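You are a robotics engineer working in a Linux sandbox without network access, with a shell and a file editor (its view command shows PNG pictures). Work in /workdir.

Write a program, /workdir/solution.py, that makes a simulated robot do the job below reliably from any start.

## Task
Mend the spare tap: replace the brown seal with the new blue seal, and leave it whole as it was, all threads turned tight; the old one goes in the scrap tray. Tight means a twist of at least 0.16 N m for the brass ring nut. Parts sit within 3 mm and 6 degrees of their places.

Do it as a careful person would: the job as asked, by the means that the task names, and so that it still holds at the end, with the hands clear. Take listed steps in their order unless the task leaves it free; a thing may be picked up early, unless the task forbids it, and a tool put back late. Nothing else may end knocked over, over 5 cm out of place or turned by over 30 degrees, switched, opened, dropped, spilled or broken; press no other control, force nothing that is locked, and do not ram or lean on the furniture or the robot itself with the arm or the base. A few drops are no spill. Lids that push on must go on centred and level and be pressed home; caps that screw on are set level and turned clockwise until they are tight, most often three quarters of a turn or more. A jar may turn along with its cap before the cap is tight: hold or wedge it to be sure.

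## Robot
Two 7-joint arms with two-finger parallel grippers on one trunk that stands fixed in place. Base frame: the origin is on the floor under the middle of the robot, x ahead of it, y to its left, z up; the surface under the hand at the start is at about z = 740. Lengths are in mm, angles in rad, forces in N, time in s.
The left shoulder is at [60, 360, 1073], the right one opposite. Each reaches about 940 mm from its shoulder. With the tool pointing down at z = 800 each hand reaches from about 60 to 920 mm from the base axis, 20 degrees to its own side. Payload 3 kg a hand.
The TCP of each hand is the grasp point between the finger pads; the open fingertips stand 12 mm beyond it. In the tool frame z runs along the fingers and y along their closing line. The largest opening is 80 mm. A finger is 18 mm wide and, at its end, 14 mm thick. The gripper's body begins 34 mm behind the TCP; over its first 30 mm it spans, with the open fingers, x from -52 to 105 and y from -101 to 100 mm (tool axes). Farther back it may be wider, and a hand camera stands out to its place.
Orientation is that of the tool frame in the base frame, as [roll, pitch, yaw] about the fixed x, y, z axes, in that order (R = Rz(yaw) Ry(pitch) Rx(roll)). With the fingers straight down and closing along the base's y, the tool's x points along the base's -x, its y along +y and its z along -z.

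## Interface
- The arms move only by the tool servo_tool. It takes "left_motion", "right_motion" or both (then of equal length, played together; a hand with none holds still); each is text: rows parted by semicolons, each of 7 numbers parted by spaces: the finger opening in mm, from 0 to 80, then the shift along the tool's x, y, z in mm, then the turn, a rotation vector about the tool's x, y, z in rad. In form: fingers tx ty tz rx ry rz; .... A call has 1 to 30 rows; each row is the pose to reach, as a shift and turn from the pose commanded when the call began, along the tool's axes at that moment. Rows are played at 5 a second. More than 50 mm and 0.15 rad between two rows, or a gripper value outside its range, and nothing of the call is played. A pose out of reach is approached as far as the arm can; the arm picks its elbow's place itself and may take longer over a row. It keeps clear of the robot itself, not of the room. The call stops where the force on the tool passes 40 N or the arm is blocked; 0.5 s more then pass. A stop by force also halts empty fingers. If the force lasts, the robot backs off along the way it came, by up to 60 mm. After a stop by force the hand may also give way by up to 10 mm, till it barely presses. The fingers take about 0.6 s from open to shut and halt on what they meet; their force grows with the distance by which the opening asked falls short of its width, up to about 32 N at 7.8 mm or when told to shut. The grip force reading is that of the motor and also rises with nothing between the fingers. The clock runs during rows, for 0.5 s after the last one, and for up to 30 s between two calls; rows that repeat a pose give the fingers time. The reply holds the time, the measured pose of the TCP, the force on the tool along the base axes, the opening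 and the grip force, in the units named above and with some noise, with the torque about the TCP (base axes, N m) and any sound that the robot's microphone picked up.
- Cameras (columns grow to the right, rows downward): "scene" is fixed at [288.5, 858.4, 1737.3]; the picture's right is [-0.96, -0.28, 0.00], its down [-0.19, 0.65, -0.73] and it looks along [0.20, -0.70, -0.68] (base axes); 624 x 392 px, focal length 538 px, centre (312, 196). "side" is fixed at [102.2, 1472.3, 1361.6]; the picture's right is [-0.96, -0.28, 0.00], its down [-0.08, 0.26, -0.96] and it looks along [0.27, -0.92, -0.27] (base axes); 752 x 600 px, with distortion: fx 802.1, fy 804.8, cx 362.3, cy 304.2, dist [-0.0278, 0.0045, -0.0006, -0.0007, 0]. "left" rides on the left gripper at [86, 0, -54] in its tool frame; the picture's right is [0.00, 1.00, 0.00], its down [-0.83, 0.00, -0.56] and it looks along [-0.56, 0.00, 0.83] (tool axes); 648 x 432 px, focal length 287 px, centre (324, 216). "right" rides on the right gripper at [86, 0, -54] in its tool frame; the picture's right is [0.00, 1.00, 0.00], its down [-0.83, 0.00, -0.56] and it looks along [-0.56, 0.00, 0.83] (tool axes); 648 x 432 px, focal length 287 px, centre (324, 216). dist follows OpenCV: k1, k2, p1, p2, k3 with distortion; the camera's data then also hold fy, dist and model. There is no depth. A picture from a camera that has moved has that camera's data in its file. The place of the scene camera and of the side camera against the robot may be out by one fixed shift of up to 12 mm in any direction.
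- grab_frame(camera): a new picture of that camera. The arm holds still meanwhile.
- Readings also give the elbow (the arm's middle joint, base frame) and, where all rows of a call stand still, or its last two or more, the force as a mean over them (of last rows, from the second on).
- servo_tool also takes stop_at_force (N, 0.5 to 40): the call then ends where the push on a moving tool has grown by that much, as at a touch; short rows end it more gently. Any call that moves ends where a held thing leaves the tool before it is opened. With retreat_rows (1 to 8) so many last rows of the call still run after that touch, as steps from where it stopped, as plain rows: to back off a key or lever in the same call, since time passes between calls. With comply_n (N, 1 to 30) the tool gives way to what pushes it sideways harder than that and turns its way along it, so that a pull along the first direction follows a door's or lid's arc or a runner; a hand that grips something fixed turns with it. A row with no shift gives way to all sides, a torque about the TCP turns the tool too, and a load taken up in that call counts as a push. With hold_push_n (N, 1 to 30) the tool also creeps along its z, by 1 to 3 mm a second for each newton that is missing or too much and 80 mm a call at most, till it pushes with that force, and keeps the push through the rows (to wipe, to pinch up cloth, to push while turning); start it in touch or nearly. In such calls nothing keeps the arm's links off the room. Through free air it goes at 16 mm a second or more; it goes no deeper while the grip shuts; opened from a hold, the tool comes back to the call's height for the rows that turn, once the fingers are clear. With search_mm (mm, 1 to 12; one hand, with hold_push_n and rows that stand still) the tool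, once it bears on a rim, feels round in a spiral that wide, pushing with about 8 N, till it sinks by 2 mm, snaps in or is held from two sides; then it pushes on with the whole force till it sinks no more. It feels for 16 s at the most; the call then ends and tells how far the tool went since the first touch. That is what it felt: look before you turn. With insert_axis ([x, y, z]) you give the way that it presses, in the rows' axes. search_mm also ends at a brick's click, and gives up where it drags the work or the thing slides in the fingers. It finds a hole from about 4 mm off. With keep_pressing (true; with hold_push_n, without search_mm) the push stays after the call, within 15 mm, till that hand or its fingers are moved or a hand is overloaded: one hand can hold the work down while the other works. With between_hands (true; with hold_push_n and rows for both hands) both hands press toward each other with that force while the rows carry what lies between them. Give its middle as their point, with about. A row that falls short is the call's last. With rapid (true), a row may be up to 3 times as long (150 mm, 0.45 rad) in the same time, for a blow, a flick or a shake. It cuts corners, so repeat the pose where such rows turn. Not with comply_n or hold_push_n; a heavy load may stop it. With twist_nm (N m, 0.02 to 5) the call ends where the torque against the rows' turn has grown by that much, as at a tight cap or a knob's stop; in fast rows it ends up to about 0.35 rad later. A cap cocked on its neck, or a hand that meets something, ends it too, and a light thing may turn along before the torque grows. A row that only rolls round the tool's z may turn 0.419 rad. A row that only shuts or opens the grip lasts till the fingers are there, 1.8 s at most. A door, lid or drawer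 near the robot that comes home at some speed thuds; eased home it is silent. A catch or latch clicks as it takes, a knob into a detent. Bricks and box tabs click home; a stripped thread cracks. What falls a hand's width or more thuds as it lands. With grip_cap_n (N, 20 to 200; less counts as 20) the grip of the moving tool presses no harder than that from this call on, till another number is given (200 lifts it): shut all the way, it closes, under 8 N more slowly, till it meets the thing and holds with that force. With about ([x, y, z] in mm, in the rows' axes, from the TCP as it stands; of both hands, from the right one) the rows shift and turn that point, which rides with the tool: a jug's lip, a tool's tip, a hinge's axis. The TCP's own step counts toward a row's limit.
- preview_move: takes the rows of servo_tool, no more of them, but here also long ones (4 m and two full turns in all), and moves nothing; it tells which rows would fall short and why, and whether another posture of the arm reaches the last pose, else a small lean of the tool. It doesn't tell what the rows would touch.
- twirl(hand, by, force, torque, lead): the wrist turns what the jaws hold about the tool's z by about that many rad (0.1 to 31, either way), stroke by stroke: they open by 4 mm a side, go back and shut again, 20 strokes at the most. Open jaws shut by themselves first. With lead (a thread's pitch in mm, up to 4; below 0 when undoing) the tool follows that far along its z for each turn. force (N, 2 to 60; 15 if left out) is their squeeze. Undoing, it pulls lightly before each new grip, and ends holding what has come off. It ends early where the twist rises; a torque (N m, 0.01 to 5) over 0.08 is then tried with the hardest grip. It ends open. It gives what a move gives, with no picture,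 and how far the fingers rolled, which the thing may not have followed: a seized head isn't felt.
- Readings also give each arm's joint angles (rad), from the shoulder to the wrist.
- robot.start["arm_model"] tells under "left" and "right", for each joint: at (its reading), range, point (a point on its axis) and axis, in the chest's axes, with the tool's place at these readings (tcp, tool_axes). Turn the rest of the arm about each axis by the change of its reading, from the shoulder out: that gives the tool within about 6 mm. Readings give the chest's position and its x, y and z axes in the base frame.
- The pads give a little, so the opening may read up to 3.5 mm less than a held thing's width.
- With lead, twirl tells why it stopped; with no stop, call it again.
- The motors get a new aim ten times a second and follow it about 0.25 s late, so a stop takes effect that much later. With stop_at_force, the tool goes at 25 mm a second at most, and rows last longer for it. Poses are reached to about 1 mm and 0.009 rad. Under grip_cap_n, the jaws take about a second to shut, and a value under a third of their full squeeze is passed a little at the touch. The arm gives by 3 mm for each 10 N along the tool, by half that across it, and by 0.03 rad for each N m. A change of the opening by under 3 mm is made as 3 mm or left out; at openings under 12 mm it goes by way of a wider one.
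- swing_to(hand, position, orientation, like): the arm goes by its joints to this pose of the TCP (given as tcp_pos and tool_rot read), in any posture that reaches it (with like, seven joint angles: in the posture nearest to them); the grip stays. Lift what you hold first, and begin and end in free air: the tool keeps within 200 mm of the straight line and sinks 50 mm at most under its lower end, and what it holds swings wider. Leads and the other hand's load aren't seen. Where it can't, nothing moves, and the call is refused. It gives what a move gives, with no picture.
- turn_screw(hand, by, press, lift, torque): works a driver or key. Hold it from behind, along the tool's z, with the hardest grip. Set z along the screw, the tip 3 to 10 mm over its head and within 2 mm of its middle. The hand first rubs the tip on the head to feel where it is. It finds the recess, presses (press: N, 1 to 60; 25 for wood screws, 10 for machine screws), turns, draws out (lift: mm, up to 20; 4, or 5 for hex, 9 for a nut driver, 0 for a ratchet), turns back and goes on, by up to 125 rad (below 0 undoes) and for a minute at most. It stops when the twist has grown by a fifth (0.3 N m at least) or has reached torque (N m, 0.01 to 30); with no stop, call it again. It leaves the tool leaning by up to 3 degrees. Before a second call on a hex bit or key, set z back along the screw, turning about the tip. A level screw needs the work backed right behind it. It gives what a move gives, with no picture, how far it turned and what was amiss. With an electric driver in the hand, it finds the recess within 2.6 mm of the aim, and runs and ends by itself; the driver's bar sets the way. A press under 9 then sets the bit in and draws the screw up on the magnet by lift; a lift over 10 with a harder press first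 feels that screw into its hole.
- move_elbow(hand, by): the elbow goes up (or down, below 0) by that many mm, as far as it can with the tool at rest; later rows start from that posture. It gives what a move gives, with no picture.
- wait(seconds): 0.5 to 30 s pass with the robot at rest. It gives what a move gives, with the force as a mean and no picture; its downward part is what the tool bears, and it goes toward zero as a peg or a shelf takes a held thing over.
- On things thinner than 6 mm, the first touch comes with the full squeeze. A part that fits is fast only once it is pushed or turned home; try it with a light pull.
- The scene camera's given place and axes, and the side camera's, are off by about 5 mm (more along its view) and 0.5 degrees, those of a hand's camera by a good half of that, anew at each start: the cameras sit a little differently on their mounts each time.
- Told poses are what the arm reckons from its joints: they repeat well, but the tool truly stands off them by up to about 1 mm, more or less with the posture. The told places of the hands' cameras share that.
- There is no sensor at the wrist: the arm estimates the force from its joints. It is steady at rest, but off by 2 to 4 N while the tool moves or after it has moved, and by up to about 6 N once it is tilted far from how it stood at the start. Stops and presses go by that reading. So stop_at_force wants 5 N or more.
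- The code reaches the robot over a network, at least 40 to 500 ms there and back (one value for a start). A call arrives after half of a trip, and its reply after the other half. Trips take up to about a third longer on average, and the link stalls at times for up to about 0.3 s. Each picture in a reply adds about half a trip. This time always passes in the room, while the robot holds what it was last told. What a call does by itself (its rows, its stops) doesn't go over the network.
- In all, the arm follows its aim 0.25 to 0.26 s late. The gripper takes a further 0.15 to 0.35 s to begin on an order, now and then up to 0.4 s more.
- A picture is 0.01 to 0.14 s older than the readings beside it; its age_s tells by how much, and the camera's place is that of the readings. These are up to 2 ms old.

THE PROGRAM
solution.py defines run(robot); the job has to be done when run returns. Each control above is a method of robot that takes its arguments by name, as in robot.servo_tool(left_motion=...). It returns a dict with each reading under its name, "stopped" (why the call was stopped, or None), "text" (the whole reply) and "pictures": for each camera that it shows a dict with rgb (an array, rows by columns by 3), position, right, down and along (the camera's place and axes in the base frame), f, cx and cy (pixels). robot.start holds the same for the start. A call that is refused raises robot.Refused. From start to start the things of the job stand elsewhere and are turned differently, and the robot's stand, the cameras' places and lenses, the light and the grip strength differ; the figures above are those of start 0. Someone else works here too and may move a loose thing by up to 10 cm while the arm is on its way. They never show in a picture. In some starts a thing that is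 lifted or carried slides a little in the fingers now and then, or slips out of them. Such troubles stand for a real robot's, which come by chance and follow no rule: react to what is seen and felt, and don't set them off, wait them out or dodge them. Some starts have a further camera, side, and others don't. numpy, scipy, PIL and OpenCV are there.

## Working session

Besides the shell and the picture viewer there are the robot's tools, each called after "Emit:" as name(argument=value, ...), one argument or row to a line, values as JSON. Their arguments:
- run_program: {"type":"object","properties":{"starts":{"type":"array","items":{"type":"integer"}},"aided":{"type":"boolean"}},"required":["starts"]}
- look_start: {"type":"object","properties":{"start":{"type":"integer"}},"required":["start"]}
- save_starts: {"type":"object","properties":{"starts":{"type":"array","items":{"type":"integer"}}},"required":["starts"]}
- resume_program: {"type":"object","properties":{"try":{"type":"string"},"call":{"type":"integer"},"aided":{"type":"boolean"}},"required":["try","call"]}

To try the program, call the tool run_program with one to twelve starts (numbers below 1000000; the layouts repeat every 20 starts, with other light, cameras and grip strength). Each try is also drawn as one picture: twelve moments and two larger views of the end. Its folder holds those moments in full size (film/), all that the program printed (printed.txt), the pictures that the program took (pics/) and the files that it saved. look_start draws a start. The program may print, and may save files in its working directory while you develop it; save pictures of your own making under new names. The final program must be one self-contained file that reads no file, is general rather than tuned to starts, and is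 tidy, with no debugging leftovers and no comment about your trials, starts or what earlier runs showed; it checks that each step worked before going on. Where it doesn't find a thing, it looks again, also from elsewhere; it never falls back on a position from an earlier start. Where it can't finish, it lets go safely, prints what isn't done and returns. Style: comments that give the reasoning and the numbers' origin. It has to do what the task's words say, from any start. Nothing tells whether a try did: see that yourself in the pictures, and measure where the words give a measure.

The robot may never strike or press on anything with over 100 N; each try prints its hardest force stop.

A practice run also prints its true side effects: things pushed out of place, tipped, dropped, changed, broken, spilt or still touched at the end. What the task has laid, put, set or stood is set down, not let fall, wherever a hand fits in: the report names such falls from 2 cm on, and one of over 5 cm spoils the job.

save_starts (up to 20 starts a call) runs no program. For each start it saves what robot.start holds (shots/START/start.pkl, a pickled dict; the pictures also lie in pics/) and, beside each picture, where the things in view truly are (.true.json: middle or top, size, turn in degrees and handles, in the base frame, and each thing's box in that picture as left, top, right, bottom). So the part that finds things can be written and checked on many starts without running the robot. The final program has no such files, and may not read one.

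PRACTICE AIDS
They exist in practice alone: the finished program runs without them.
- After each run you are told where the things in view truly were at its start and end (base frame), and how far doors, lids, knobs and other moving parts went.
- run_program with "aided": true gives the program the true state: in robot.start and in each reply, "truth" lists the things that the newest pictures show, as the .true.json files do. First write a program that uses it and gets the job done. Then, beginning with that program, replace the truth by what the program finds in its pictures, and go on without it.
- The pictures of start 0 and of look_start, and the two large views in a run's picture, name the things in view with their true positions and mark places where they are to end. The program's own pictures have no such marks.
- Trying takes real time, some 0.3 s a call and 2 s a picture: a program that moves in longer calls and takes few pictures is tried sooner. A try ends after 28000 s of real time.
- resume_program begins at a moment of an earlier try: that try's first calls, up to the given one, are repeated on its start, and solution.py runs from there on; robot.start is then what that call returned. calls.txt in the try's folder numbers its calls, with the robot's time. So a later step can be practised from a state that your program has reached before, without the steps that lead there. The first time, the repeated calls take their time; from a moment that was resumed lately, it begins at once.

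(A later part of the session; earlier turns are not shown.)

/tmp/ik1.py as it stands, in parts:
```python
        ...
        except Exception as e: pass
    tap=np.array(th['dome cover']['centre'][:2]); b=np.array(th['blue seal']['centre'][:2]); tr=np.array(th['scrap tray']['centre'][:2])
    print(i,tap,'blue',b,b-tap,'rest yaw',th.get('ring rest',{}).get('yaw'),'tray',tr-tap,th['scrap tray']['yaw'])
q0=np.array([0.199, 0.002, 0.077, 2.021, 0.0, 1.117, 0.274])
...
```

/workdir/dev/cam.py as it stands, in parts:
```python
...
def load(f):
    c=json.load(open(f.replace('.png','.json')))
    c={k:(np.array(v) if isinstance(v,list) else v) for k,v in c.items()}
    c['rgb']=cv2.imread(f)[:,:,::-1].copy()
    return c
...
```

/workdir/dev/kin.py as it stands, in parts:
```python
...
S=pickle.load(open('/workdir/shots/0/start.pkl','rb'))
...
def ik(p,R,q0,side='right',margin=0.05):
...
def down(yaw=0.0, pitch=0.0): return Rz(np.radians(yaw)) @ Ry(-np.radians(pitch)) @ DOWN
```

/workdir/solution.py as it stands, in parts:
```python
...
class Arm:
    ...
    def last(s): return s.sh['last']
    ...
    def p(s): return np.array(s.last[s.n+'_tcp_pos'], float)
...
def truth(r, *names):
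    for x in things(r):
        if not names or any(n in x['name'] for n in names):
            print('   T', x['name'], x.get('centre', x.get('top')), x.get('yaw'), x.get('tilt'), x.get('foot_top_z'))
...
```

```bash
cd /workdir; python - <<'E'
import re
s=open('/tmp/ik1.py').read()
s=s.replace("tr=np.array(th['scrap tray']['centre'][:2])","tr=np.array(th.get('scrap tray',{'centre':[0,0]})['centre'][:2])").replace("th['scrap tray']['yaw']","th.get('scrap tray',{}).get('yaw')").replace("th['dome cover']['centre']","(th.get('dome cover') or th.get('foot flange') or th['brown seal'])['centre']")
open('/tmp/ik1.py','w').write(s)
E
python /tmp/ik1.py
```

```text
[[-2.86 -1.73 -2.86  0.1  -2.86 -0.58 -3.65]
 [ 2.86  1.73  2.86  3.04  2.86  3.12  2.08]]
0 [685.   0.] blue [459.  18.] [-226.   18.] rest yaw -104.0 tray [ -5. 161.] 17.0
1 [685. -50.] blue [501.  71.] [-184.  121.] rest yaw -64.0 tray [ 70. 210.] -90.0
2 [ 685. -200.] blue [ 602. -139.] [-83.  61.] rest yaw -109.0 tray [ 70. 210.] -90.0
3 [685.   0.] blue [459.  88.] [-226.   88.] rest yaw -97.0 tray [ 70. 210.] -90.0
4 [ 685. -100.] blue [585.  22.] [-100.  122.] rest yaw -78.0 tray [ 70. 210.] -90.0
5 [ 685. -100.] blue [579. -65.] [-106.   35.] rest yaw None tray [ 70. 210.] -90.0
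6 [735. -50.] blue [618. 131.] [-117.  181.] rest yaw -83.0 tray [ 70. 210.] -90.0
7 [ 685. -100.] blue [633. 113.] [-52. 213.] rest yaw -83.0 tray [-685.  100.] None
8 [ 735. -200.] blue [600.  11.] [-135.  211.] rest yaw None tray [-735.  200.] None
9 [ 685. -100.] blue [546. -15.] [-139.   85.] rest yaw -97.0 tray [-685.  100.] None
10 [735. -50.] blue [536.  96.] [-199.  146.] rest yaw -87.0 tray [-735.   50.] None
11 [ 735. -200.] blue [ 547. -148.] [-188.   52.] rest yaw -93.0 tray [ 70. 210.] -90.0
12 [ 685. -100.] blue [541.  82.] [-144.  182.] rest yaw -100.0 tray [-685.  100.] None
13 [ 685. -100.] blue [630. 127.] [-55. 227.] rest yaw -103.0 tray [ 70. 210.] -90.0
14 [ 685. -100.] blue [531. -57.] [-154.   43.] rest yaw -83.0 tray [ 70. 210.] -90.0
15 [ 685. -100.] blue [483. -70.] [-202.   30.] rest yaw None tray [ 70. 210.] -90.0
16 [ 685. -150.] blue [501. -16.] [-184.  134.] rest yaw -73.0 tray [ 70. 210.] -90.0
17 [ 685. -100.] blue [493.   6.] [-192.  106.] rest yaw -126.0 tray [ 70. 210.] -90.0
18 [ 735. -100.] blue [586. -41.] [-149.   59.] rest yaw -124.0 tray [-735.  100.] None
19 [ 685. -100.] blue [564. -33.] [-121.   67.] rest yaw -109.0 tray [ 70. 210.] -90.0
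(685, 0) 215
    [625. -60. 980. 215.   0.] err 0.0 jump 0.32 [ 0.1   0.4   0.44  1.81 -0.2   0.98 -3.14]
    [645. -40. 940. 215. -60.] err 26.8 jump 0.27 [-0.03  0.57  0.54  2.22  0.   -0.53 -3.47]
    [685.   0. 806. 215. -60.] err 41.2 jump 0.04 [ 0.11  1.01  0.47  1.83 -0.   -0.53 -3.6 ]
    [685.   0. 920. 215. -60.] err 39.4 jump 0.03 [ 0.19  0.71  0.37  2.01  0.   -0.53 -3.42]
    [755. 210. 900. 215. -45.] err 5.2 jump 0.17 [ 0.82  1.18 -0.21  0.97  0.22  0.23 -3.14]
    [755. 210. 771. 215. -35.] err 12.0 jump 0.20 [ 0.71  1.57 -0.07  0.47 -0.    0.49 -3.02]
(735, -50) 215
    [ 675. -110.  980.  215.    0.] err 0.0 jump 0.33 [-0.01  0.48  0.46  1.7  -0.24  1.02 -3.22]
    [695. -90. 940. 215. -60.] err 9.8 jump 0.29 [-0.28  0.7   0.7   2.15 -0.08 -0.53 -3.6 ]
    [735. -50. 806. 215. -60.] err 21.0 jump 0.04 [-0.06  1.1   0.53  1.76 -0.17 -0.53 -3.6 ]
    [735. -50. 920. 215. -60.] err 19.4 jump 0.03 [-0.08  0.82  0.57  1.94 -0.04 -0.52 -3.59]
    [805. 160. 900. 215. -45.] err 0.0 jump 0.20 [ 0.68  1.23 -0.12  0.85  0.23  0.28 -3.26]
    [805. 160. 771. 215. -35.] err 21.0 jump 0.18 [ 0.61  1.57  0.    0.47 -0.    0.48 -3.14]
(685, -200) 215
    [ 625. -260.  980.  215.    0.] err 0.0 jump 0.35 [-0.    0.18  0.18  2.08 -0.04  0.88 -3.55]
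    [ 645. -240.  940.  215.  -60.] err 8.3 jump 0.32 [-0.9   0.7   0.94  2.44 -0.44 -0.53 -3.6 ]
    [ 685. -200.  806.  215.  -60.] err 32.2 jump 0.04 [-0.58  1.06  0.67  2.09 -0.55 -0.53 -3.6 ]
    [ 685. -200.  920.  215.  -60.] err 30.7 jump 0.03 [-0.66  0.77  0.81  2.28 -0.37 -0.53 -3.6 ]
    [755.  10. 900. 215. -45.] err 5.0 jump 0.10 [ 0.32  0.79  0.23  1.71  0.18 -0.12 -3.52]
    [755.  10. 771. 215. -35.] err 0.0 jump 0.03 [ 0.41  1.04  0.11  1.51  0.18 -0.01 -3.49]
(735, -200) 215
    [ 675. -260.  980.  215.    0.] err 0.0 jump 0.35 [-0.29  0.36  0.5   1.88 -0.21  0.95 -3.46]
    [ 695. -240.  940.  215.  -60.] err 0.0 jump 0.14 [-0.8   0.77  0.88  2.28 -0.44 -0.48 -3.6 ]
    [ 735. -200.  806.  215.  -60.] err 11.1 jump 0.04 [-0.5   1.12  0.64  1.94 -0.52 -0.53 -3.6 ]
    [ 735. -200.  920.  215.  -60.] err 9.8 jump 0.03 [-0.57  0.84  0.75  2.1  -0.41 -0.48 -3.55]
    [805.  10. 900. 215. -45.] err 0.0 jump 0.09 [ 0.28  0.91  0.23  1.48  0.   -0.   -3.41]
    [805.  10. 771. 215. -35.] err 0.0 jump 0.03 [ 0.35  1.18  0.15  1.23 -0.    0.14 -3.38]
```

```bash
cd /workdir; cat > /tmp/ik2.py <<'E'
import sys,json; sys.path.insert(0,'dev')
from kin import *
np.set_printoptions(precision=2,suppress=True,linewidth=200)
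print(np.array(S['arm_model']['left']['range']).T)
Q={'right':np.array([0.199, 0.002, 0.077, 2.021, 0.0, 1.117, 0.274]),'left':np.array([0.168, -0.26, 0.134, 2.361, 0.04, 1.04, 0.278])}
P={'right':(592,-209,1088),'left':(498,220,1068)}
def path(side,way,n=8):
    q=Q[side]; way=[(*P[side],0,0)]+way; worst=[]
    for a,b in zip(way[:-1],way[1:]):
        a=np.array(a,float);b=np.array(b,float); w0=0
        for s in np.linspace(0,1,n)[1:]:
            w=a+(b-a)*s; q,e=ik(w[:3],down(w[3],w[4]),q,side); w0=max(w0,e)
        worst.append(w0)
    return q,worst,e
for side,yaws in (('left',(60,75,90,105,120)),('right',(-105,-90,-75,-60))):
  for yaw in yaws:
    out=[]
    for x,y in [(685,0),(735,-50),(685,-200),(735,-200)]:
        q,w,e=path(side,[(x-50,y+(80 if side=='left' else -80),980,yaw,-30),(x,y,930,yaw,-60),(x,y,806,yaw,-60)],5)
        out.append('%.0f/%.0f'%(max(w[1:]),e))
    print(side,yaw,out,q)
E
time python /tmp/ik2.py
```

```text
[[-2.86 -1.73 -2.86  0.1  -2.86 -0.58 -3.65]
 [ 2.86  1.73  2.86  3.04  2.86  3.12  2.08]]
left 60 ['0/0', '12/12', '26/26', '62/62'] [0.29 1.64 1.02 0.47 0.   1.17 1.39]
left 75 ['0/0', '0/0', '0/0', '28/28'] [0.31 1.66 1.04 0.47 0.01 0.98 1.51]
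left 90 ['0/0', '0/0', '0/0', '0/0'] [0.49 1.56 0.35 0.46 0.84 0.81 1.48]
left 105 ['0/0', '0/0', '0/0', '0/0'] [0.58 1.32 0.16 0.85 1.34 0.5  1.3 ]
left 120 ['0/0', '0/0', '0/0', '0/0'] [ 1.13  1.49 -0.91  0.94  2.37  0.62  1.5 ]
right -105 ['0/0', '0/0', '0/0', '0/0'] [-0.07  0.83  0.16  1.69  1.39  0.89  0.75]
right -90 ['0/0', '0/0', '0/0', '0/0'] [-0.09  0.92  0.14  1.53  1.12  1.1   0.81]
right -75 ['0/0', '0/0', '0/0', '0/0'] [-0.09  1.04  0.14  1.29  0.91  1.34  0.84]
right -60 ['0/0', '0/0', '0/0', '0/0'] [-0.07  1.24  0.15  0.91  0.73  1.63  0.86]
real	0m34.597s
user	0m32.984s
sys	0m0.072s
```

```bash
cd /workdir; cat runs/010_start0/pics/156_right.json; echo; tail -15 runs/010_start0/calls.txt | cut -c1-220; cat dev/e5.py dev/e6.py | head -60; python - <<'E'
import pickle
S=pickle.load(open('shots/0/start.pkl','rb'))
print(S.keys()); print({k:(v if k!='rgb' else v.shape) for k,v in S['pictures']['right'].items()})
E
```

```text
{"position": [779.5, -184.5, 999.7], "right": [-0.2575, -0.9663, 0.0042], "down": [-0.7969, 0.2149, 0.5647], "along": [-0.5465, 0.1421, -0.8254], "f": 287.1, "cx": 324.0, "cy": 216.0, "age_s": 0.033}
131 287.3 s servo_tool
132 288.7 s servo_tool
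133 289.0 s grab_frame
134 293.2 s servo_tool
135 297.6 s servo_tool
136 300.4 s servo_tool
137 300.7 s grab_frame
138 302.2 s servo_tool
139 302.5 s grab_frame
140 305.9 s servo_tool
141 306.3 s grab_frame
142 306.8 s grab_frame
143 309.3 s servo_tool
144 309.6 s grab_frame
145 310.1 s grab_frame
def run(robot):
    L, R = arms(robot); R.gap=70
    R.move([685,0,863], down(60)); R.show()
    for k in range(3):
        r = robot.twirl(hand='right', by=-20, force=20, lead=-1.5); R.sh['last']=r; print([l for l in r['text'].split('\n') if not l.startswith(('left','right','chest'))]); R.show('tw')
        R.pic(); r=robot.grab_frame(camera='left'); truth(r, 'slip','nut','cartr','swivel')
        if r['right_finger_gap']<55: break
def run(robot):
    L, R = arms(robot); R.gap=0
    R.move(gap=0, hold=1); R.show()
    R.rel([0,0,50], step=10); R.show()
    R.move([685,0,930], down(170)); R.move([685,0,930], down(90)); R.show(); R.pic()
    R.move([560,-230,930], down(90))
    R.move([560,-230,766], down(90))
    R.move([560,-230,746], down(90), stop_at_force=5, step=5); R.show('set')
    R.move(gap=80, hold=2); R.rel([0,0,80]); r=robot.grab_frame(camera='right'); truth(r,'nut'); print(r.keys())
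    R.move([560,-150,950], down(90))
    R.move([685,0,950], down(55), gap=70); R.pic()
    R.move([685,0,900], down(55), gap=70); R.pic()
    R.move([685,0,851], down(55), step=5, stop_at_force=6); R.pic(); R.show(); L.pic()
    R.move(gap=0, hold=3); R.show('grip'); R.pic()
    R.rel([0,0,20], step=3); R.show()
    R.rel([0,0,40], step=10); R.show()
    R.pic(); r=robot.grab_frame(camera='left'); truth(r, 'slip','nut','cartr','swivel')
dict_keys(['stopped', 'text', 'time', 'left_tcp_pos', 'left_tool_rot', 'left_force', 'left_torque', 'left_finger_gap', 'left_finger_force', 'left_joint angles', 'left_elbow', 'right_tcp_pos', 'right_tool_rot', 'right_force', 'right_torque', 'right_finger_gap', 'right_finger_force', 'right_joint angles', 'right_elbow', 'chest position', 'chest axes', 'pictures', 'arm_model'])
{'position': array([ 505.4, -210.3, 1141.8]), 'right': array([-2.6e-03,  1.0e+00, -1.0e-04]), 'down': array([0.8259, 0.0022, 0.5638]), 'along': array([ 0.5638,  0.0013, -0.8259]), 'f': 287.1, 'cx': 324.0, 'cy': 216.0, 'age_s': 0.027, 'rgb': (432, 648, 3)}
```

```bash
cd /workdir; cat runs/005_start0/printed.txt | cut -c1-420 | tail -20; cat runs/006_start0/printed.txt | cut -c1-420| tail; cat dev/e4.py; cat dev/e16.py
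```

```text
left_elbow: [193.0, 336.1, 1370.0]
right_tcp_pos: [685.2, 0.7, 864.7]
right_tool_rot: [-3.142, -0.007, 1.054]
right_force: [0.8, 0.5, -0.7]
right_mean force: [0.77, 0.5, -0.75]
right_torque: [-0.14, 0.06, 0.05]
right_finger_gap: 74.8
right_finger_force: 0.1
right_joint angles: [-0.007, 0.929, 0.719, 1.433, -0.66, 1.023, -3.341]
right_elbow: [351.1, -308.0, 1212.9]
chest position: [-0.1, -0.2, 1073.1]
chest axes: [[1.0, 0.0, 0.0], [0.0, 1.0, 0.0], [0.0, 0.0, 1.0]]
fingers rolled: -15.184
strokes: 6
tw right t=147.6 [685.2, 0.7, 864.7] [-3.142, -0.007, 1.054] F [0.8, 0.5, -0.7] T [-0.14, 0.06, 0.05] gap 74.8 0.1 q [-0.007, 0.929, 0.719, 1.433, -0.66, 1.023, -3.341] stop None
   T swivel spout [619.0, 44.0, 838.0] [207.0, 51.0, 83.0] 146.0 2 [793.0, 884.0]
   T slip ring [685.0, 1.0, 840.0] [51.0, 51.0, 8.0] -80.0 2 [834.0, 845.0]
   T valve cartridge [685.0, 0.0, 853.0] [28.0, 28.0, 60.0] -90.0 0 [823.0, 883.0]
   T brass ring nut [685.0, 0.0, 856.0] [50.0, 50.0, 17.0] 49.0 0 [847.0, 864.0]
   T swan neck spout [675.0, 480.0, 810.0] [83.0, 32.0, 141.0] -90.0 0 [740.0, 881.0]
   T brass ring nut [685.0, 0.0, 862.0] [50.0, 50.0, 17.0] 29.0 0 [853.0, 870.0]
Traceback (most recent call last):
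  File "solution.py", line 67, in run
    if r['right_finger_gap']<55: break
       ~^^^^^^^^^^^^^^^^^^^^
KeyError: 'right_finger_gap'
def run(robot):
    L, R = arms(robot); R.gap=0
    R.move([560,-330,930], down(90))
    R.move([560,-330,766], down(90))
    R.move([560,-330,746], down(90), stop_at_force=5, step=5); R.show('set')
    R.move(gap=80, hold=2); R.rel([0,0,80]); r=robot.grab_frame(camera='right'); truth(r,'dome')
    R.move([560,-150,950], down(90))
    R.move([685,0,950], down(90), gap=70); R.pic()
    R.move([685,0,859], down(90), step=15); R.pic(); R.show()
    r = robot.twirl(hand='right', by=-20, force=20, torque=1.0, lead=-2); R.sh['last']=r; print(r['text']); R.show('tw')
    R.pic(); r=robot.grab_frame(camera='left'); truth(r, 'slip','nut','cartr','spout')
def run(robot):
    L, R = arms(robot); R.gap=0
    name, z0, z1 = NAME
    RR=down(90); g=np.array([685,0,0.])
    R.move(g+[0,0,z0+5], RR); R.move(g+[0,0,z0], RR)
    r=R.move(g+[0,0,z1], RR, step=2, stop_at_force=7)
    for f in (12,18,22,26,30):
        r=R.rows([[0,0,0,0,0,0,0]]*8, hold_push_n=f); R.show('push%d'%f); print(tr(r,name))
    R.move([*R.p[:2],R.p[2]+0.3], hold=2); R.show()
    for k in range(6):
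        r=R.rel([0,0,1.5], hold=2); R.show('pull'); print(tr(r,name))
```

```bash
cd /workdir; head -60 runs/005_start0/printed.txt | cut -c1-420;  head -8 runs/006_start0/printed.txt | cut -c1-520; head -12 runs/007_start0/printed.txt | cut -c1-320
```

```text
set right t=64.7 [559.6, -329.5, 755.6] [3.142, -0.002, -1.571] F [0.1, 0.8, 0.4] T [-0.23, 0.15, 0.05] gap 56.2 31.9 q [-0.096, 0.517, 0.124, 2.344, -0.218, 0.291, -1.349] stop stopped in row 4 (right hand): the force on the tool changed by as much as was asked; the commanded pose now lies on the row's line, as far along as the tool got
   T dome cover [559.0, -329.0, 752.0] [57.0, 57.0, 24.0] -90.0 0 [740.0, 764.0]
 right t=74.5 [685.1, 0.9, 859.9] [-3.134, 0.005, -1.564] F [0.3, -0.2, 0.3] T [-0.19, 0.04, -0.03] gap 70.0 0.0 q [0.281, 0.805, 0.311, 1.459, -0.281, 0.913, -0.904] stop None
time: 147.6
left_tcp_pos: [633.4, 198.3, 986.1]
left_tool_rot: [-3.138, 0.585, 1.838]
left_force: [2.6, 0.9, 1.4]
left_mean force: [2.67, 0.9, 1.3]
left_torque: [-0.06, 0.42, -0.37]
left_finger_gap: 80.0
left_finger_force: 0.1
left_joint angles: [0.168, 0.171, 0.016, 2.154, 0.841, 0.73, -1.742]
left_elbow: [193.0, 336.1, 1370.0]
right_tcp_pos: [685.2, 0.7, 864.7]
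right_tool_rot: [-3.142, -0.007, 1.054]
right_force: [0.8, 0.5, -0.7]
right_mean force: [0.77, 0.5, -0.75]
right_torque: [-0.14, 0.06, 0.05]
right_finger_gap: 74.8
right_finger_force: 0.1
right_joint angles: [-0.007, 0.929, 0.719, 1.433, -0.66, 1.023, -3.341]
right_elbow: [351.1, -308.0, 1212.9]
chest position: [-0.1, -0.2, 1073.1]
chest axes: [[1.0, 0.0, 0.0], [0.0, 1.0, 0.0], [0.0, 0.0, 1.0]]
fingers rolled: -15.184
strokes: 6
tw right t=147.6 [685.2, 0.7, 864.7] [-3.142, -0.007, 1.054] F [0.8, 0.5, -0.7] T [-0.14, 0.06, 0.05] gap 74.8 0.1 q [-0.007, 0.929, 0.719, 1.433, -0.66, 1.023, -3.341] stop None
   T swivel spout [619.0, 44.0, 838.0] [207.0, 51.0, 83.0] 146.0 2 [793.0, 884.0]
   T slip ring [685.0, 1.0, 840.0] [51.0, 51.0, 8.0] -80.0 2 [834.0, 845.0]
   T valve cartridge [685.0, 0.0, 853.0] [28.0, 28.0, 60.0] -90.0 0 [823.0, 883.0]
   T brass ring nut [685.0, 0.0, 856.0] [50.0, 50.0, 17.0] 49.0 0 [847.0, 864.0]
   T swan neck spout [675.0, 480.0, 810.0] [83.0, 32.0, 141.0] -90.0 0 [740.0, 881.0]
 right t=150.4 [685.2, 0.9, 864.5] [3.138, -0.007, 1.567] F [1.1, 0.8, -1.2] T [-0.18, 0.14, 0.0] gap 70.0 0.1 q [-0.29, 1.417, 1.401, 1.379, -1.386, 1.428, -3.646] stop None
['time: 182.6', 'fingers rolled: -5.934', 'strokes: 3', 'stopped: it has come off its thread and is still held']
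tw right t=182.6 [685.0, 0.4, 869.7] [-3.135, -0.003, 1.215] F [-0.1, -0.4, -0.6] T [0.02, -0.1, 0.0] gap 49.4 18.7 q [-0.194, 1.133, 1.07, 1.395, -1.007, 1.208, -3.375] stop it has come off its thread and is still held
   T swivel spout [619.0, 44.0, 838.0] [207.0, 51.0, 83.0] 146.0 2 [793.0, 884.0]
   T slip ring [685.0, 1.0, 840.0] [51.0, 51.0, 8.0] -80.0 2 [834.0, 845.0]
   T valve cartridge [685.0, 0.0, 853.0] [28.0, 28.0, 60.0] -90.0 0 [823.0, 883.0]
   T brass ring nut [685.0, 0.0, 862.0] [50.0, 50.0, 17.0] 29.0 0 [853.0, 870.0]
Traceback (most recent call last):
set right t=198.5 [561.2, -230.4, 755.9] [-3.14, 0.002, -1.569] F [1.0, 0.6, -0.1] T [-0.08, 0.08, 0.04] gap 49.2 31.7 q [-0.421, 0.663, 0.579, 2.232, -0.836, 0.469, -0.74] stop stopped in row 5 (right hand): the force on the tool changed by as much as was asked; the commanded pose now lies on the row's line, as far al
   T brass ring nut [560.0, -229.0, 748.0] [50.0, 50.0, 17.0] -131.0 0 [740.0, 757.0]
dict_keys(['stopped', 'text', 'taken', 'truth', 'pictures'])
 right t=210.7 [685.2, -0.1, 854.3] [3.142, 0.005, -2.178] F [0.1, 1.9, 1.2] T [-0.27, 0.09, 0.05] gap 70.0 0.1 q [0.058, 0.904, 0.62, 1.436, -0.579, 0.981, -0.145] stop stopped in row 10 (right hand): the force on the tool changed by as much as was asked; the commanded pose now lies on the row's line, as far along as 
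grip right t=213.7 [684.9, 0.1, 854.3] [-3.133, -0.002, -2.187] F [0.3, 1.9, 0.2] T [-0.22, 0.07, 0.02] gap 49.6 32.1 q [0.065, 0.902, 0.613, 1.435, -0.581, 0.986, -0.133] stop None
 right t=216.3 [685.3, -0.0, 874.5] [-3.133, -0.002, -2.187] F [0.8, 0.7, -0.9] T [-0.16, 0.07, -0.12] gap 49.6 32.1 q [0.058, 0.871, 0.625, 1.438, -0.565, 1.014, -0.141] stop None
 right t=218.0 [685.0, -0.4, 914.8] [-3.133, -0.002, -2.187] F [0.9, 1.2, 0.0] T [-0.08, 0.09, -0.03] gap 49.6 32.1 q [0.047, 0.812, 0.646, 1.431, -0.531, 1.072, -0.159] stop None
   T swivel spout [620.0, 45.0, 838.0] [207.0, 51.0, 83.0] 146.0 2 [792.0, 884.0]
   T slip ring [685.0, -1.0, 900.0] [51.0, 51.0, 8.0] -81.0 3 [895.0, 906.0]
```

```bash
cd /workdir; cat > dev/lib.py <<'E'
import numpy as np, cv2, pickle
from scipy.spatial.transform import Rotation as Rot
np.set_printoptions(precision=2, suppress=True, linewidth=200)
DOWN = np.diag([-1.0, 1.0, -1.0])
UP = np.array([0, 0, 1.0])
def attitude(a):
    return Rot.from_euler('ZXY', a, degrees=True).as_matrix() @ DOWN
def heading(a): return np.array([np.cos(np.radians(a)), np.sin(np.radians(a)), 0])
class Dropped(Exception): pass
class Rig:
    def __init__(s, robot):
        s.robot, s.last, s.log, s.truth = robot, robot.start, [], {}
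        s.note(robot.start)
        s.L, s.R = Hand(s, 'left'), Hand(s, 'right')
    def note(s, r):
        t = r.get('truth') or []
        if isinstance(t, dict): t = t.get('things', t)
        for x in t: s.truth[x['name']] = x
        return {x['name']: x for x in t}
    def tr(s, name):
        k = [n for n in s.truth if name in n][0]
        return s.truth[k]
    def c(s, name): return np.array(s.tr(name)['centre'], float)
    def pic(s, cam, tag):
        r = s.robot.grab_frame(camera=cam); t = s.note(r)
        s.log.append(dict(tag=tag, cam=cam, truth=t, read={k: v for k, v in s.last.items() if k.startswith(('left_', 'right_', 'time'))}))
        pickle.dump(s.log, open('log.pkl', 'wb'))
        return r['pictures'][cam]
class Hand:
    def __init__(s, rig, side):
        s.rig, s.side = rig, side
        s.gap = s.read('finger_gap'); s.sync()
    def read(s, key): return s.rig.last[s.side + '_' + key]
    @property
    def at(s): return np.array(s.read('tcp_pos'), float)
    @property
    def axes(s): return Rot.from_euler('xyz', s.read('tool_rot')).as_matrix()
    @property
    def force(s): return np.array(s.read('force'), float)
    def angles(s):
        a = Rot.from_matrix(s.axes @ DOWN).as_euler('ZXY', degrees=True)
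        near = getattr(s, 'a', None)
        near = np.degrees(0.45 - s.read('joint angles')[6]) if near is None else near[0]
        a[0] = near + (a[0] - near + 180) % 360 - 180
        return a
    def sync(s): s.p, s.a = s.at, s.angles()
    def show(s, tag=''):
        l = s.rig.last
        ex = [x for x in l['text'].split('\n') if not x.startswith(('left', 'right', 'chest', 'time', 'stopped'))]
        print('%-12s t=%.0f' % (tag, l['time']), s.at, s.angles(), 'F', s.force, 'gap', s.read('finger_gap'), s.read('finger_force'), (l['stopped'] or '')[:90], ex or '')
    def play(s, rows, **kw):
        txt = '; '.join(' '.join('%.4f' % v for v in r) for r in rows)
        r = s.rig.last = s.rig.robot.servo_tool(**{s.side + '_motion': txt}, **kw); s.rig.note(r)
        return r
    def go(s, p=None, yaw=None, tilt=None, roll=None, gap=None, step=35, turn=7.5, rest=0, **kw):
        if gap is not None: s.gap = gap
        p1 = s.p if p is None else np.array(p, float)
        a1 = np.array([o if n is None else n for o, n in zip(s.a, (yaw, roll, tilt))], float)
        while True:
            p0, a0, R0 = s.p, s.a, attitude(s.a)
            n = int(max(1, np.ceil(np.linalg.norm(p1 - p0) / step), np.ceil(np.linalg.norm(a1 - a0) / turn)))
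            m = min(n, 30 - rest, 22 if np.linalg.norm(a1 - a0) > 165 else 30)
            rows = [[s.gap, *(R0.T @ (p1 - p0) * k / n), *Rot.from_matrix(R0.T @ attitude(a0 + (a1 - a0) * k / n)).as_rotvec()] for k in range(1, m + 1)]
            r = s.play(rows + rows[-1:] * rest, **kw)
            s.p, s.a = p0 + (p1 - p0) * m / n, a0 + (a1 - a0) * m / n
            if r['stopped']:
                if 'stop_at_force' in kw and 'as much as was asked' in r['stopped']:
                    d = (p1 - p0) / max(1e-6, np.linalg.norm(p1 - p0)); s.p = p0 + d * ((s.at - p0) @ d)
                else:
                    s.sync(); s.show('STOP')
                if 'left the tool' in r['stopped']: raise Dropped()
                return False
            if np.linalg.norm(s.at - s.p) > 3: s.show('OFF %s' % (s.at - s.p))
            if m == n: return True
    def by(s, d, **kw): return s.go(s.p + np.array(d, float), **kw)
    def to_z(s, z, **kw): return s.go([*s.p[:2], z], **kw)
    def resync(s):
        s.p, s.a = s.at, s.angles()
    def grip(s, gap):
        s.go(gap=gap, rest=2); return s.read('finger_gap')
    def pic(s, tag): return s.rig.pic(s.side, tag)
    def look(s, target, dist, yaw, tilt, **kw):
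        R = attitude([yaw, 0, tilt])
        return s.go(np.array(target, float) - R @ (np.array([86, 0, -54.0]) + dist * np.array([-0.562, 0, 0.827])), yaw, tilt, 0, **kw)
    def twirl(s, **kw):
        r = s.rig.last = s.rig.robot.twirl(hand=s.side, **kw); s.rig.note(r); s.a = None; s.sync(); s.gap = s.read('finger_gap'); s.show('twirl')
        return r
    def push(s, f, n=8):
        r = s.play([[s.gap, 0, 0, 0, 0, 0, 0]] * n, hold_push_n=f); s.show('push%d' % f)
        s.p = s.at - UP * f * 0.55
        return r
E
cat > dev/p1.py <<'E'
PARTS = dict(handle=(888, 758.4, 58), dome=(860, 755.6, 76), nut=(860, 756, 70), slip=(851, 755, 70))
def run(robot):
    g = Rig(robot); L, R = g.L, g.R
    try: job(g, L, R)
    except Dropped:
        print('DROPPED')
        for h in (L, R): h.pic('drop')
        g.pic('scene', 'drop')
        for n, t in g.truth.items(): print('   ', n, t.get('centre'), t.get('yaw'), t.get('tilt'))
def held(g, h, name, tag):
    h.pic(name + ':' + tag); t = g.tr(name)
    print('   %-7s %-8s in hand' % (name, tag), attitude([h.angles()[0], 0, 0]).T @ (np.array(t['centre']) - h.at), 'tilt', t['tilt'], 'yaw', t['yaw'], 'gap', h.read('finger_gap'), h.read('finger_force'))
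def job(g, L, R):
    L.go([480, 330, 1100], 0, 20, 0); L.pic('survey')
    R.go([620, -130, 1100], 0, 20, 0); R.pic('survey'); g.pic('scene', 'survey')
    tap = g.c('dome') * [1, 1, 0]; print('tap', tap, 'blue', g.c('blue seal'), 'tray', g.c('scrap tray'))
    dot = tap + UP * 897
    for yaw, tilt, d in ((0, 0, 200), (0, 15, 150), (90, 34, 160), (180, 10, 150), (90, 0, 150)):
        R.look(dot, d, yaw, tilt); R.pic('dot')
    spots = dict(handle=tap + [-230, -230, 0], dome=tap + [-110, -300, 0], nut=tap + [-110, -210, 0], slip=tap + [-130, -120, 0])
    for name, (z, zt, op) in PARTS.items():
        R.go(tap + UP * 940, 90, 0, 0, gap=op); R.pic(name + ':above')
        R.to_z(z + 20); R.go(tap + UP * z, step=4, stop_at_force=8); R.pic(name + ':open')
        if name == 'nut':
            for k in range(3):
                r = R.twirl(by=-20, force=20, torque=1.0, lead=-1.5)
                if r['stopped']: break
            R.grip(0); held(g, R, name, 'off')
            R.to_z(900, step=10); R.go(tap + UP * 915); R.go(yaw=90, tilt=0, roll=0)
        else:
            f0 = R.force; R.grip(0); R.show('grip'); print('   dF', R.force - f0); held(g, R, name, 'grip')
            R.by([0, 0, 20], step=4); R.to_z(915, step=10)
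        held(g, R, name, 'lifted')
        R.to_z(935); R.go(spots[name] + UP * 935); R.to_z(zt + 12); held(g, R, name, 'carried')
        R.to_z(zt - 8, step=3, stop_at_force=6); R.show('set')
        R.grip(op); R.by([0, 0, 60]); R.pic(name + ':parked'); print('   parked', g.c(name) - spots[name], g.tr(name)['tilt'])
        R.to_z(940)
    # spout
    sy = g.tr('swivel')['yaw']; gp = tap + 62 * heading(sy)
    R.go(gp + UP * 940, sy, 0, 0, gap=45); R.pic('swivel:above')
    R.to_z(865); R.to_z(839, step=4, stop_at_force=8); R.pic('swivel:open'); R.grip(0); R.show('grip'); held(g, R, 'swivel', 'grip')
    R.go(gp + UP * 845, tilt=-2); R.to_z(905, step=5); R.to_z(945, step=10); held(g, R, 'swivel', 'lifted')
    R.go(tap + [-60, -270, 945]); held(g, R, 'swivel', 'carried')
    # brown seal
    Y = 105; fw = heading(Y + 180)
    L.go(tap - 120 * fw + UP * 1000, Y, 45, 0, gap=62); L.go(tap - 5 * fw + UP * 930, Y, 60); L.pic('brown:above')
    L.to_z(860); L.pic('brown:near'); L.to_z(825, step=10); L.to_z(806.5, step=3, stop_at_force=6); L.show('at seal'); L.pic('brown:open')
    f0 = L.force; L.grip(0); L.show('grip'); print('   dF', L.force - f0); held(g, L, 'brown', 'grip')
    L.to_z(875, step=5); L.to_z(915, step=10); held(g, L, 'brown', 'lifted')
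    tray = g.c('scrap tray') * [1, 1, 0]
    L.go(tray - 5 * fw + UP * 900, tilt=35); held(g, L, 'brown', 'carried'); tray = g.c('scrap tray') * [1, 1, 0]
    L.go(tray - 5 * fw + UP * 790); L.to_z(755, step=3, stop_at_force=6); L.show('set'); L.grip(62); L.by([0, 0, 80]); L.pic('brown:parked')
    print('   brown in tray', g.c('brown') - tray, g.tr('brown')['tilt'])
    # blue seal
    b = g.c('blue seal') * [1, 1, 0]
    L.to_z(930); L.go(b + UP * 930, 90, 34, gap=70); L.pic('blue:above'); b = g.c('blue seal'); print('blue', b)
    f2 = heading(270)
    L.go(b - 6 * f2 + UP * 70, 90, 50); L.pic('blue:near'); L.to_z(b[2] + 25); L.to_z(b[2] + 11.5, step=3, stop_at_force=6); L.show('at blue'); L.pic('blue:open')
    L.grip(0); L.show('grip'); held(g, L, 'blue seal', 'grip')
    L.to_z(920, step=15); held(g, L, 'blue seal', 'lifted')
    L.go(tap - 6 * fw + UP * 920, Y); held(g, L, 'blue seal', 'carried')
    L.to_z(875); held(g, L, 'blue seal', 'hover')
    ok = L.to_z(818, step=3, stop_at_force=6); L.show('down'); held(g, L, 'blue seal', 'down')
    ok = ok and L.to_z(800, step=2, stop_at_force=6); L.show('seat'); held(g, L, 'blue seal', 'seat')
    L.grip(62); L.by(-3 * fw); L.to_z(930, step=15); L.pic('blue:done'); print('   blue', g.c('blue seal') - tap, g.tr('blue seal')['tilt'])
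    L.go([480, 330, 1050], 45, 30)
    # spout back
    held(g, R, 'swivel', 'waited')
    R.go(gp + UP * 945); held(g, R, 'swivel', 'back'); R.to_z(906, step=10); held(g, R, 'swivel', 'hover')
    R.to_z(832, step=3, stop_at_force=6); R.show('spout down'); held(g, R, 'swivel', 'seat')
    if R.at[2] > 845: return
    R.grip(45); R.to_z(940); R.pic('swivel:done'); print('   spout', g.c('swivel') - tap, g.tr('swivel')['yaw'], g.tr('swivel')['tilt'])
    for name in list(PARTS)[::-1]:
        z, zt, op = PARTS[name]
        R.go(spots[name] + UP * 940, 90, 0, 0, gap=op); R.pic(name + ':search')
        c = g.c(name) * [1, 1, 0] + (37 * heading(g.tr(name)['yaw'] + 180) if name == 'handle' else 0); print('   found', name, c - spots[name], g.tr(name)['yaw'])
        if np.linalg.norm(c - spots[name]) < 2: c = spots[name]
        R.go(c + UP * (zt + 50)); R.pic(name + ':near'); R.to_z(zt + 15); R.to_z(zt, step=4, stop_at_force=8); R.grip(0); held(g, R, name, 'regrip')
        R.to_z(935, step=20); R.go(tap + UP * 935); R.to_z(915); held(g, R, name, 'hover')
        R.to_z(z - 5, step=3, stop_at_force=6); R.show('touch'); held(g, R, name, 'seat')
        if name == 'nut':
            if R.at[2] > 868: return
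            for k in range(3):
                r = R.twirl(by=25, force=20, torque=0.3, lead=1.5); R.pic('nut:tight'); print('   nut', g.c('nut'), g.tr('nut')['yaw'], 'spout', g.tr('swivel')['yaw'])
                if r['stopped']: break
        elif name in ('dome', 'handle'):
            if R.at[2] > z + 5: return
            R.push(25); R.go(R.at + UP * 0.5)
        R.grip(op); R.to_z(940); R.resync(); R.pic(name + ':done'); print('   done', name, g.c(name) - tap, g.tr(name)['yaw'], g.tr(name)['tilt'])
E
cat dev/lib.py dev/p1.py > solution.py
```

```text
(no output)
```

Emit:
run_program(
  starts=[1],
  aided=true,
)

```text
start 1: the program ran to its end; ended at 246 s after 122 calls; force stops 1, the hardest at 42 N; side effects: mt spout is still touched; picture: runs/022_start1/film.png
truly, at the start (base frame, mm): foot gasket middle [685.0, -50.0, 777.0], turned -90.0 degrees; foot flange middle [685.0, -50.0, 785.0], turned -90.0 degrees; blue seal middle [501.0, 71.0, 756.0], turned -64.0 degrees; swivel spout middle [621.0, -5.0, 839.0], turned 145.0 degrees; slip ring middle [685.0, -50.0, 840.0], turned -90.0 degrees; dome cover middle [685.0, -50.0, 856.0], turned -90.0 degrees; chrome handle middle [685.0, -87.0, 887.0], turned -90.0 degrees; brown seal middle [685.0, -50.0, 795.0], turned -90.0 degrees; scrap top [755.0, 160.0, 744.0], turned -90.0 degrees; ring rest middle [470.0, 134.0, 746.0], turned -64.0 degrees; scrap tray middle [755.0, 160.0, 751.0], turned -90.0 degrees; swan neck spout middle [675.0, 429.0, 810.0], turned -90.0 degrees; blue knob middle [575.0, 440.0, 753.0], turned -90.0 degrees; clear housing middle [565.0, 530.0, 804.0], turned -90.0 degrees
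truly, at the end (base frame, mm): foot gasket middle [685.0, -50.0, 777.0], turned -90.0 degrees; foot flange middle [684.0, -50.0, 785.0], turned -90.0 degrees; blue seal middle [501.0, 71.0, 756.0], turned -64.0 degrees; swivel spout middle [612.0, -310.0, 945.0], turned 146.0 degrees; slip ring middle [556.0, -170.0, 744.0], turned -87.0 degrees; valve cartridge middle [685.0, -50.0, 853.0], turned -87.0 degrees; brass ring nut middle [576.0, -261.0, 748.0], turned -101.0 degrees; dome cover middle [575.0, -351.0, 752.0], turned -90.0 degrees; chrome handle middle [577.0, -388.0, 782.0], turned -88.0 degrees; brown seal middle [691.0, -45.0, 852.0], turned -69.0 degrees; scrap top [755.0, 160.0, 744.0], turned -90.0 degrees; leaflet middle [929.0, -35.0, 873.0], turned -90.0 degrees; scrap tray middle [755.0, 160.0, 751.0], turned -90.0 degrees; ring rest middle [470.0, 134.0, 746.0], turned -64.0 degrees
ged by as much as was asked; the  ['stops so far: 1, the hardest at 42 N']
   parked [  1.  -1. 748.] 0
grip         t=195 [685.3 -49.8 850.8] [89.87  0.09  0.  ] F [ 0.3  0.7 -0.9] gap 49.6 38.3  ['stops so far: 1, the hardest at 42 N']
   dF [ 1.3 -0.7 -0.5]
   slip    grip     in hand [ 0.2  0.3 10.8] tilt 2 yaw -87.0 gap 49.6 38.3
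   slip    lifted   in hand [-0.1  0.3 10.8] tilt 2 yaw -87.0 gap 49.6 38.9
   slip    carried  in hand [ 0.3 -0.  11.2] tilt 2 yaw -87.0 gap 49.6 38.8
set          t=205 [ 555.4 -170.5  755.6] [89.87  0.09  0.  ] F [-0.6  0.4 -0.9] gap 49.6 38.6 stopped in row 6 (right hand): the force on the tool changed by as much as was asked; the  ['stops so far: 1, the hardest at 42 N']
   parked [  1.   0. 744.] 0
grip         t=217 [633.2 -15.2 839.5] [146.2    0.03   0.  ] F [-1.9  0.8 -0.6] gap 18.6 39.0  ['stops so far: 1, the hardest at 42 N']
   swivel  grip     in hand [-16.92   0.26   1.5 ] tilt 2 yaw 146.0 gap 18.6 39.0
   swivel  lifted   in hand [-16.97   0.5    0.2 ] tilt 0 yaw 146.0 gap 18.6 38.7
   swivel  carried  in hand [-16.11   0.28   0.5 ] tilt 0 yaw 146.0 gap 18.6 38.7
at seal      t=238 [682.5 -45.6 805.8] [104.89  -0.1   59.87] F [0.4 0.2 1.5] gap 62.1 0.0  ['stops so far: 1, the hardest at 42 N']
grip         t=240 [682.8 -44.4 806.1] [105.14  -0.25  59.82] F [3.5 1.2 1.4] gap 49.3 38.5  ['stops so far: 1, the hardest at 42 N']
   dF [ 3.1  1.  -0.1]
   brown   grip     in hand [ 5.72  0.3  10.1 ] tilt 1 yaw -86.0 gap 49.3 38.5
STOP         t=246 [682.1 -45.  915.1] [104.82   0.1   59.99] F [-0.3  0.8  1.1] gap 0.0 27.0 stopped in row 4 (left hand): the held thing left the tool; the commanded pose is now the  ['stops so far: 1, the hardest at 42 N']
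DROPPED
    foot gasket [685.0, -50.0, 777.0] -90.0 0
    foot flange [684.0, -50.0, 785.0] -90.0 0
    blue seal [501.0, 71.0, 756.0] -64.0 0
    swivel spout [612.0, -310.0, 945.0] 146.0 0
    slip ring [556.0, -170.0, 744.0] -87.0 0
    dome cover [575.0, -351.0, 752.0] -90.0 0
    chrome handle [577.0, -388.0, 782.0] -88.0 0
    brown seal [691.0, -45.0, 852.0] -69.0 45
    scrap None -90.0 None
    ring rest [470.0, 134.0, 746.0] -64.0 0
    scrap tray [755.0, 160.0, 751.0] -90.0 0
    swan neck spout [675.0, 429.0, 810.0] -90.0 0
    blue knob [575.0, 440.0, 753.0] -90.0 0
    clear housing [665.0, 530.0, 804.0] -90.0 0
    leaflet [929.0, -35.0, 873.0] -90.0 0
    valve cartridge [685.0, -50.0, 853.0] -87.0 0
    brass ring nut [576.0, -261.0, 748.0] -101.0 0
```

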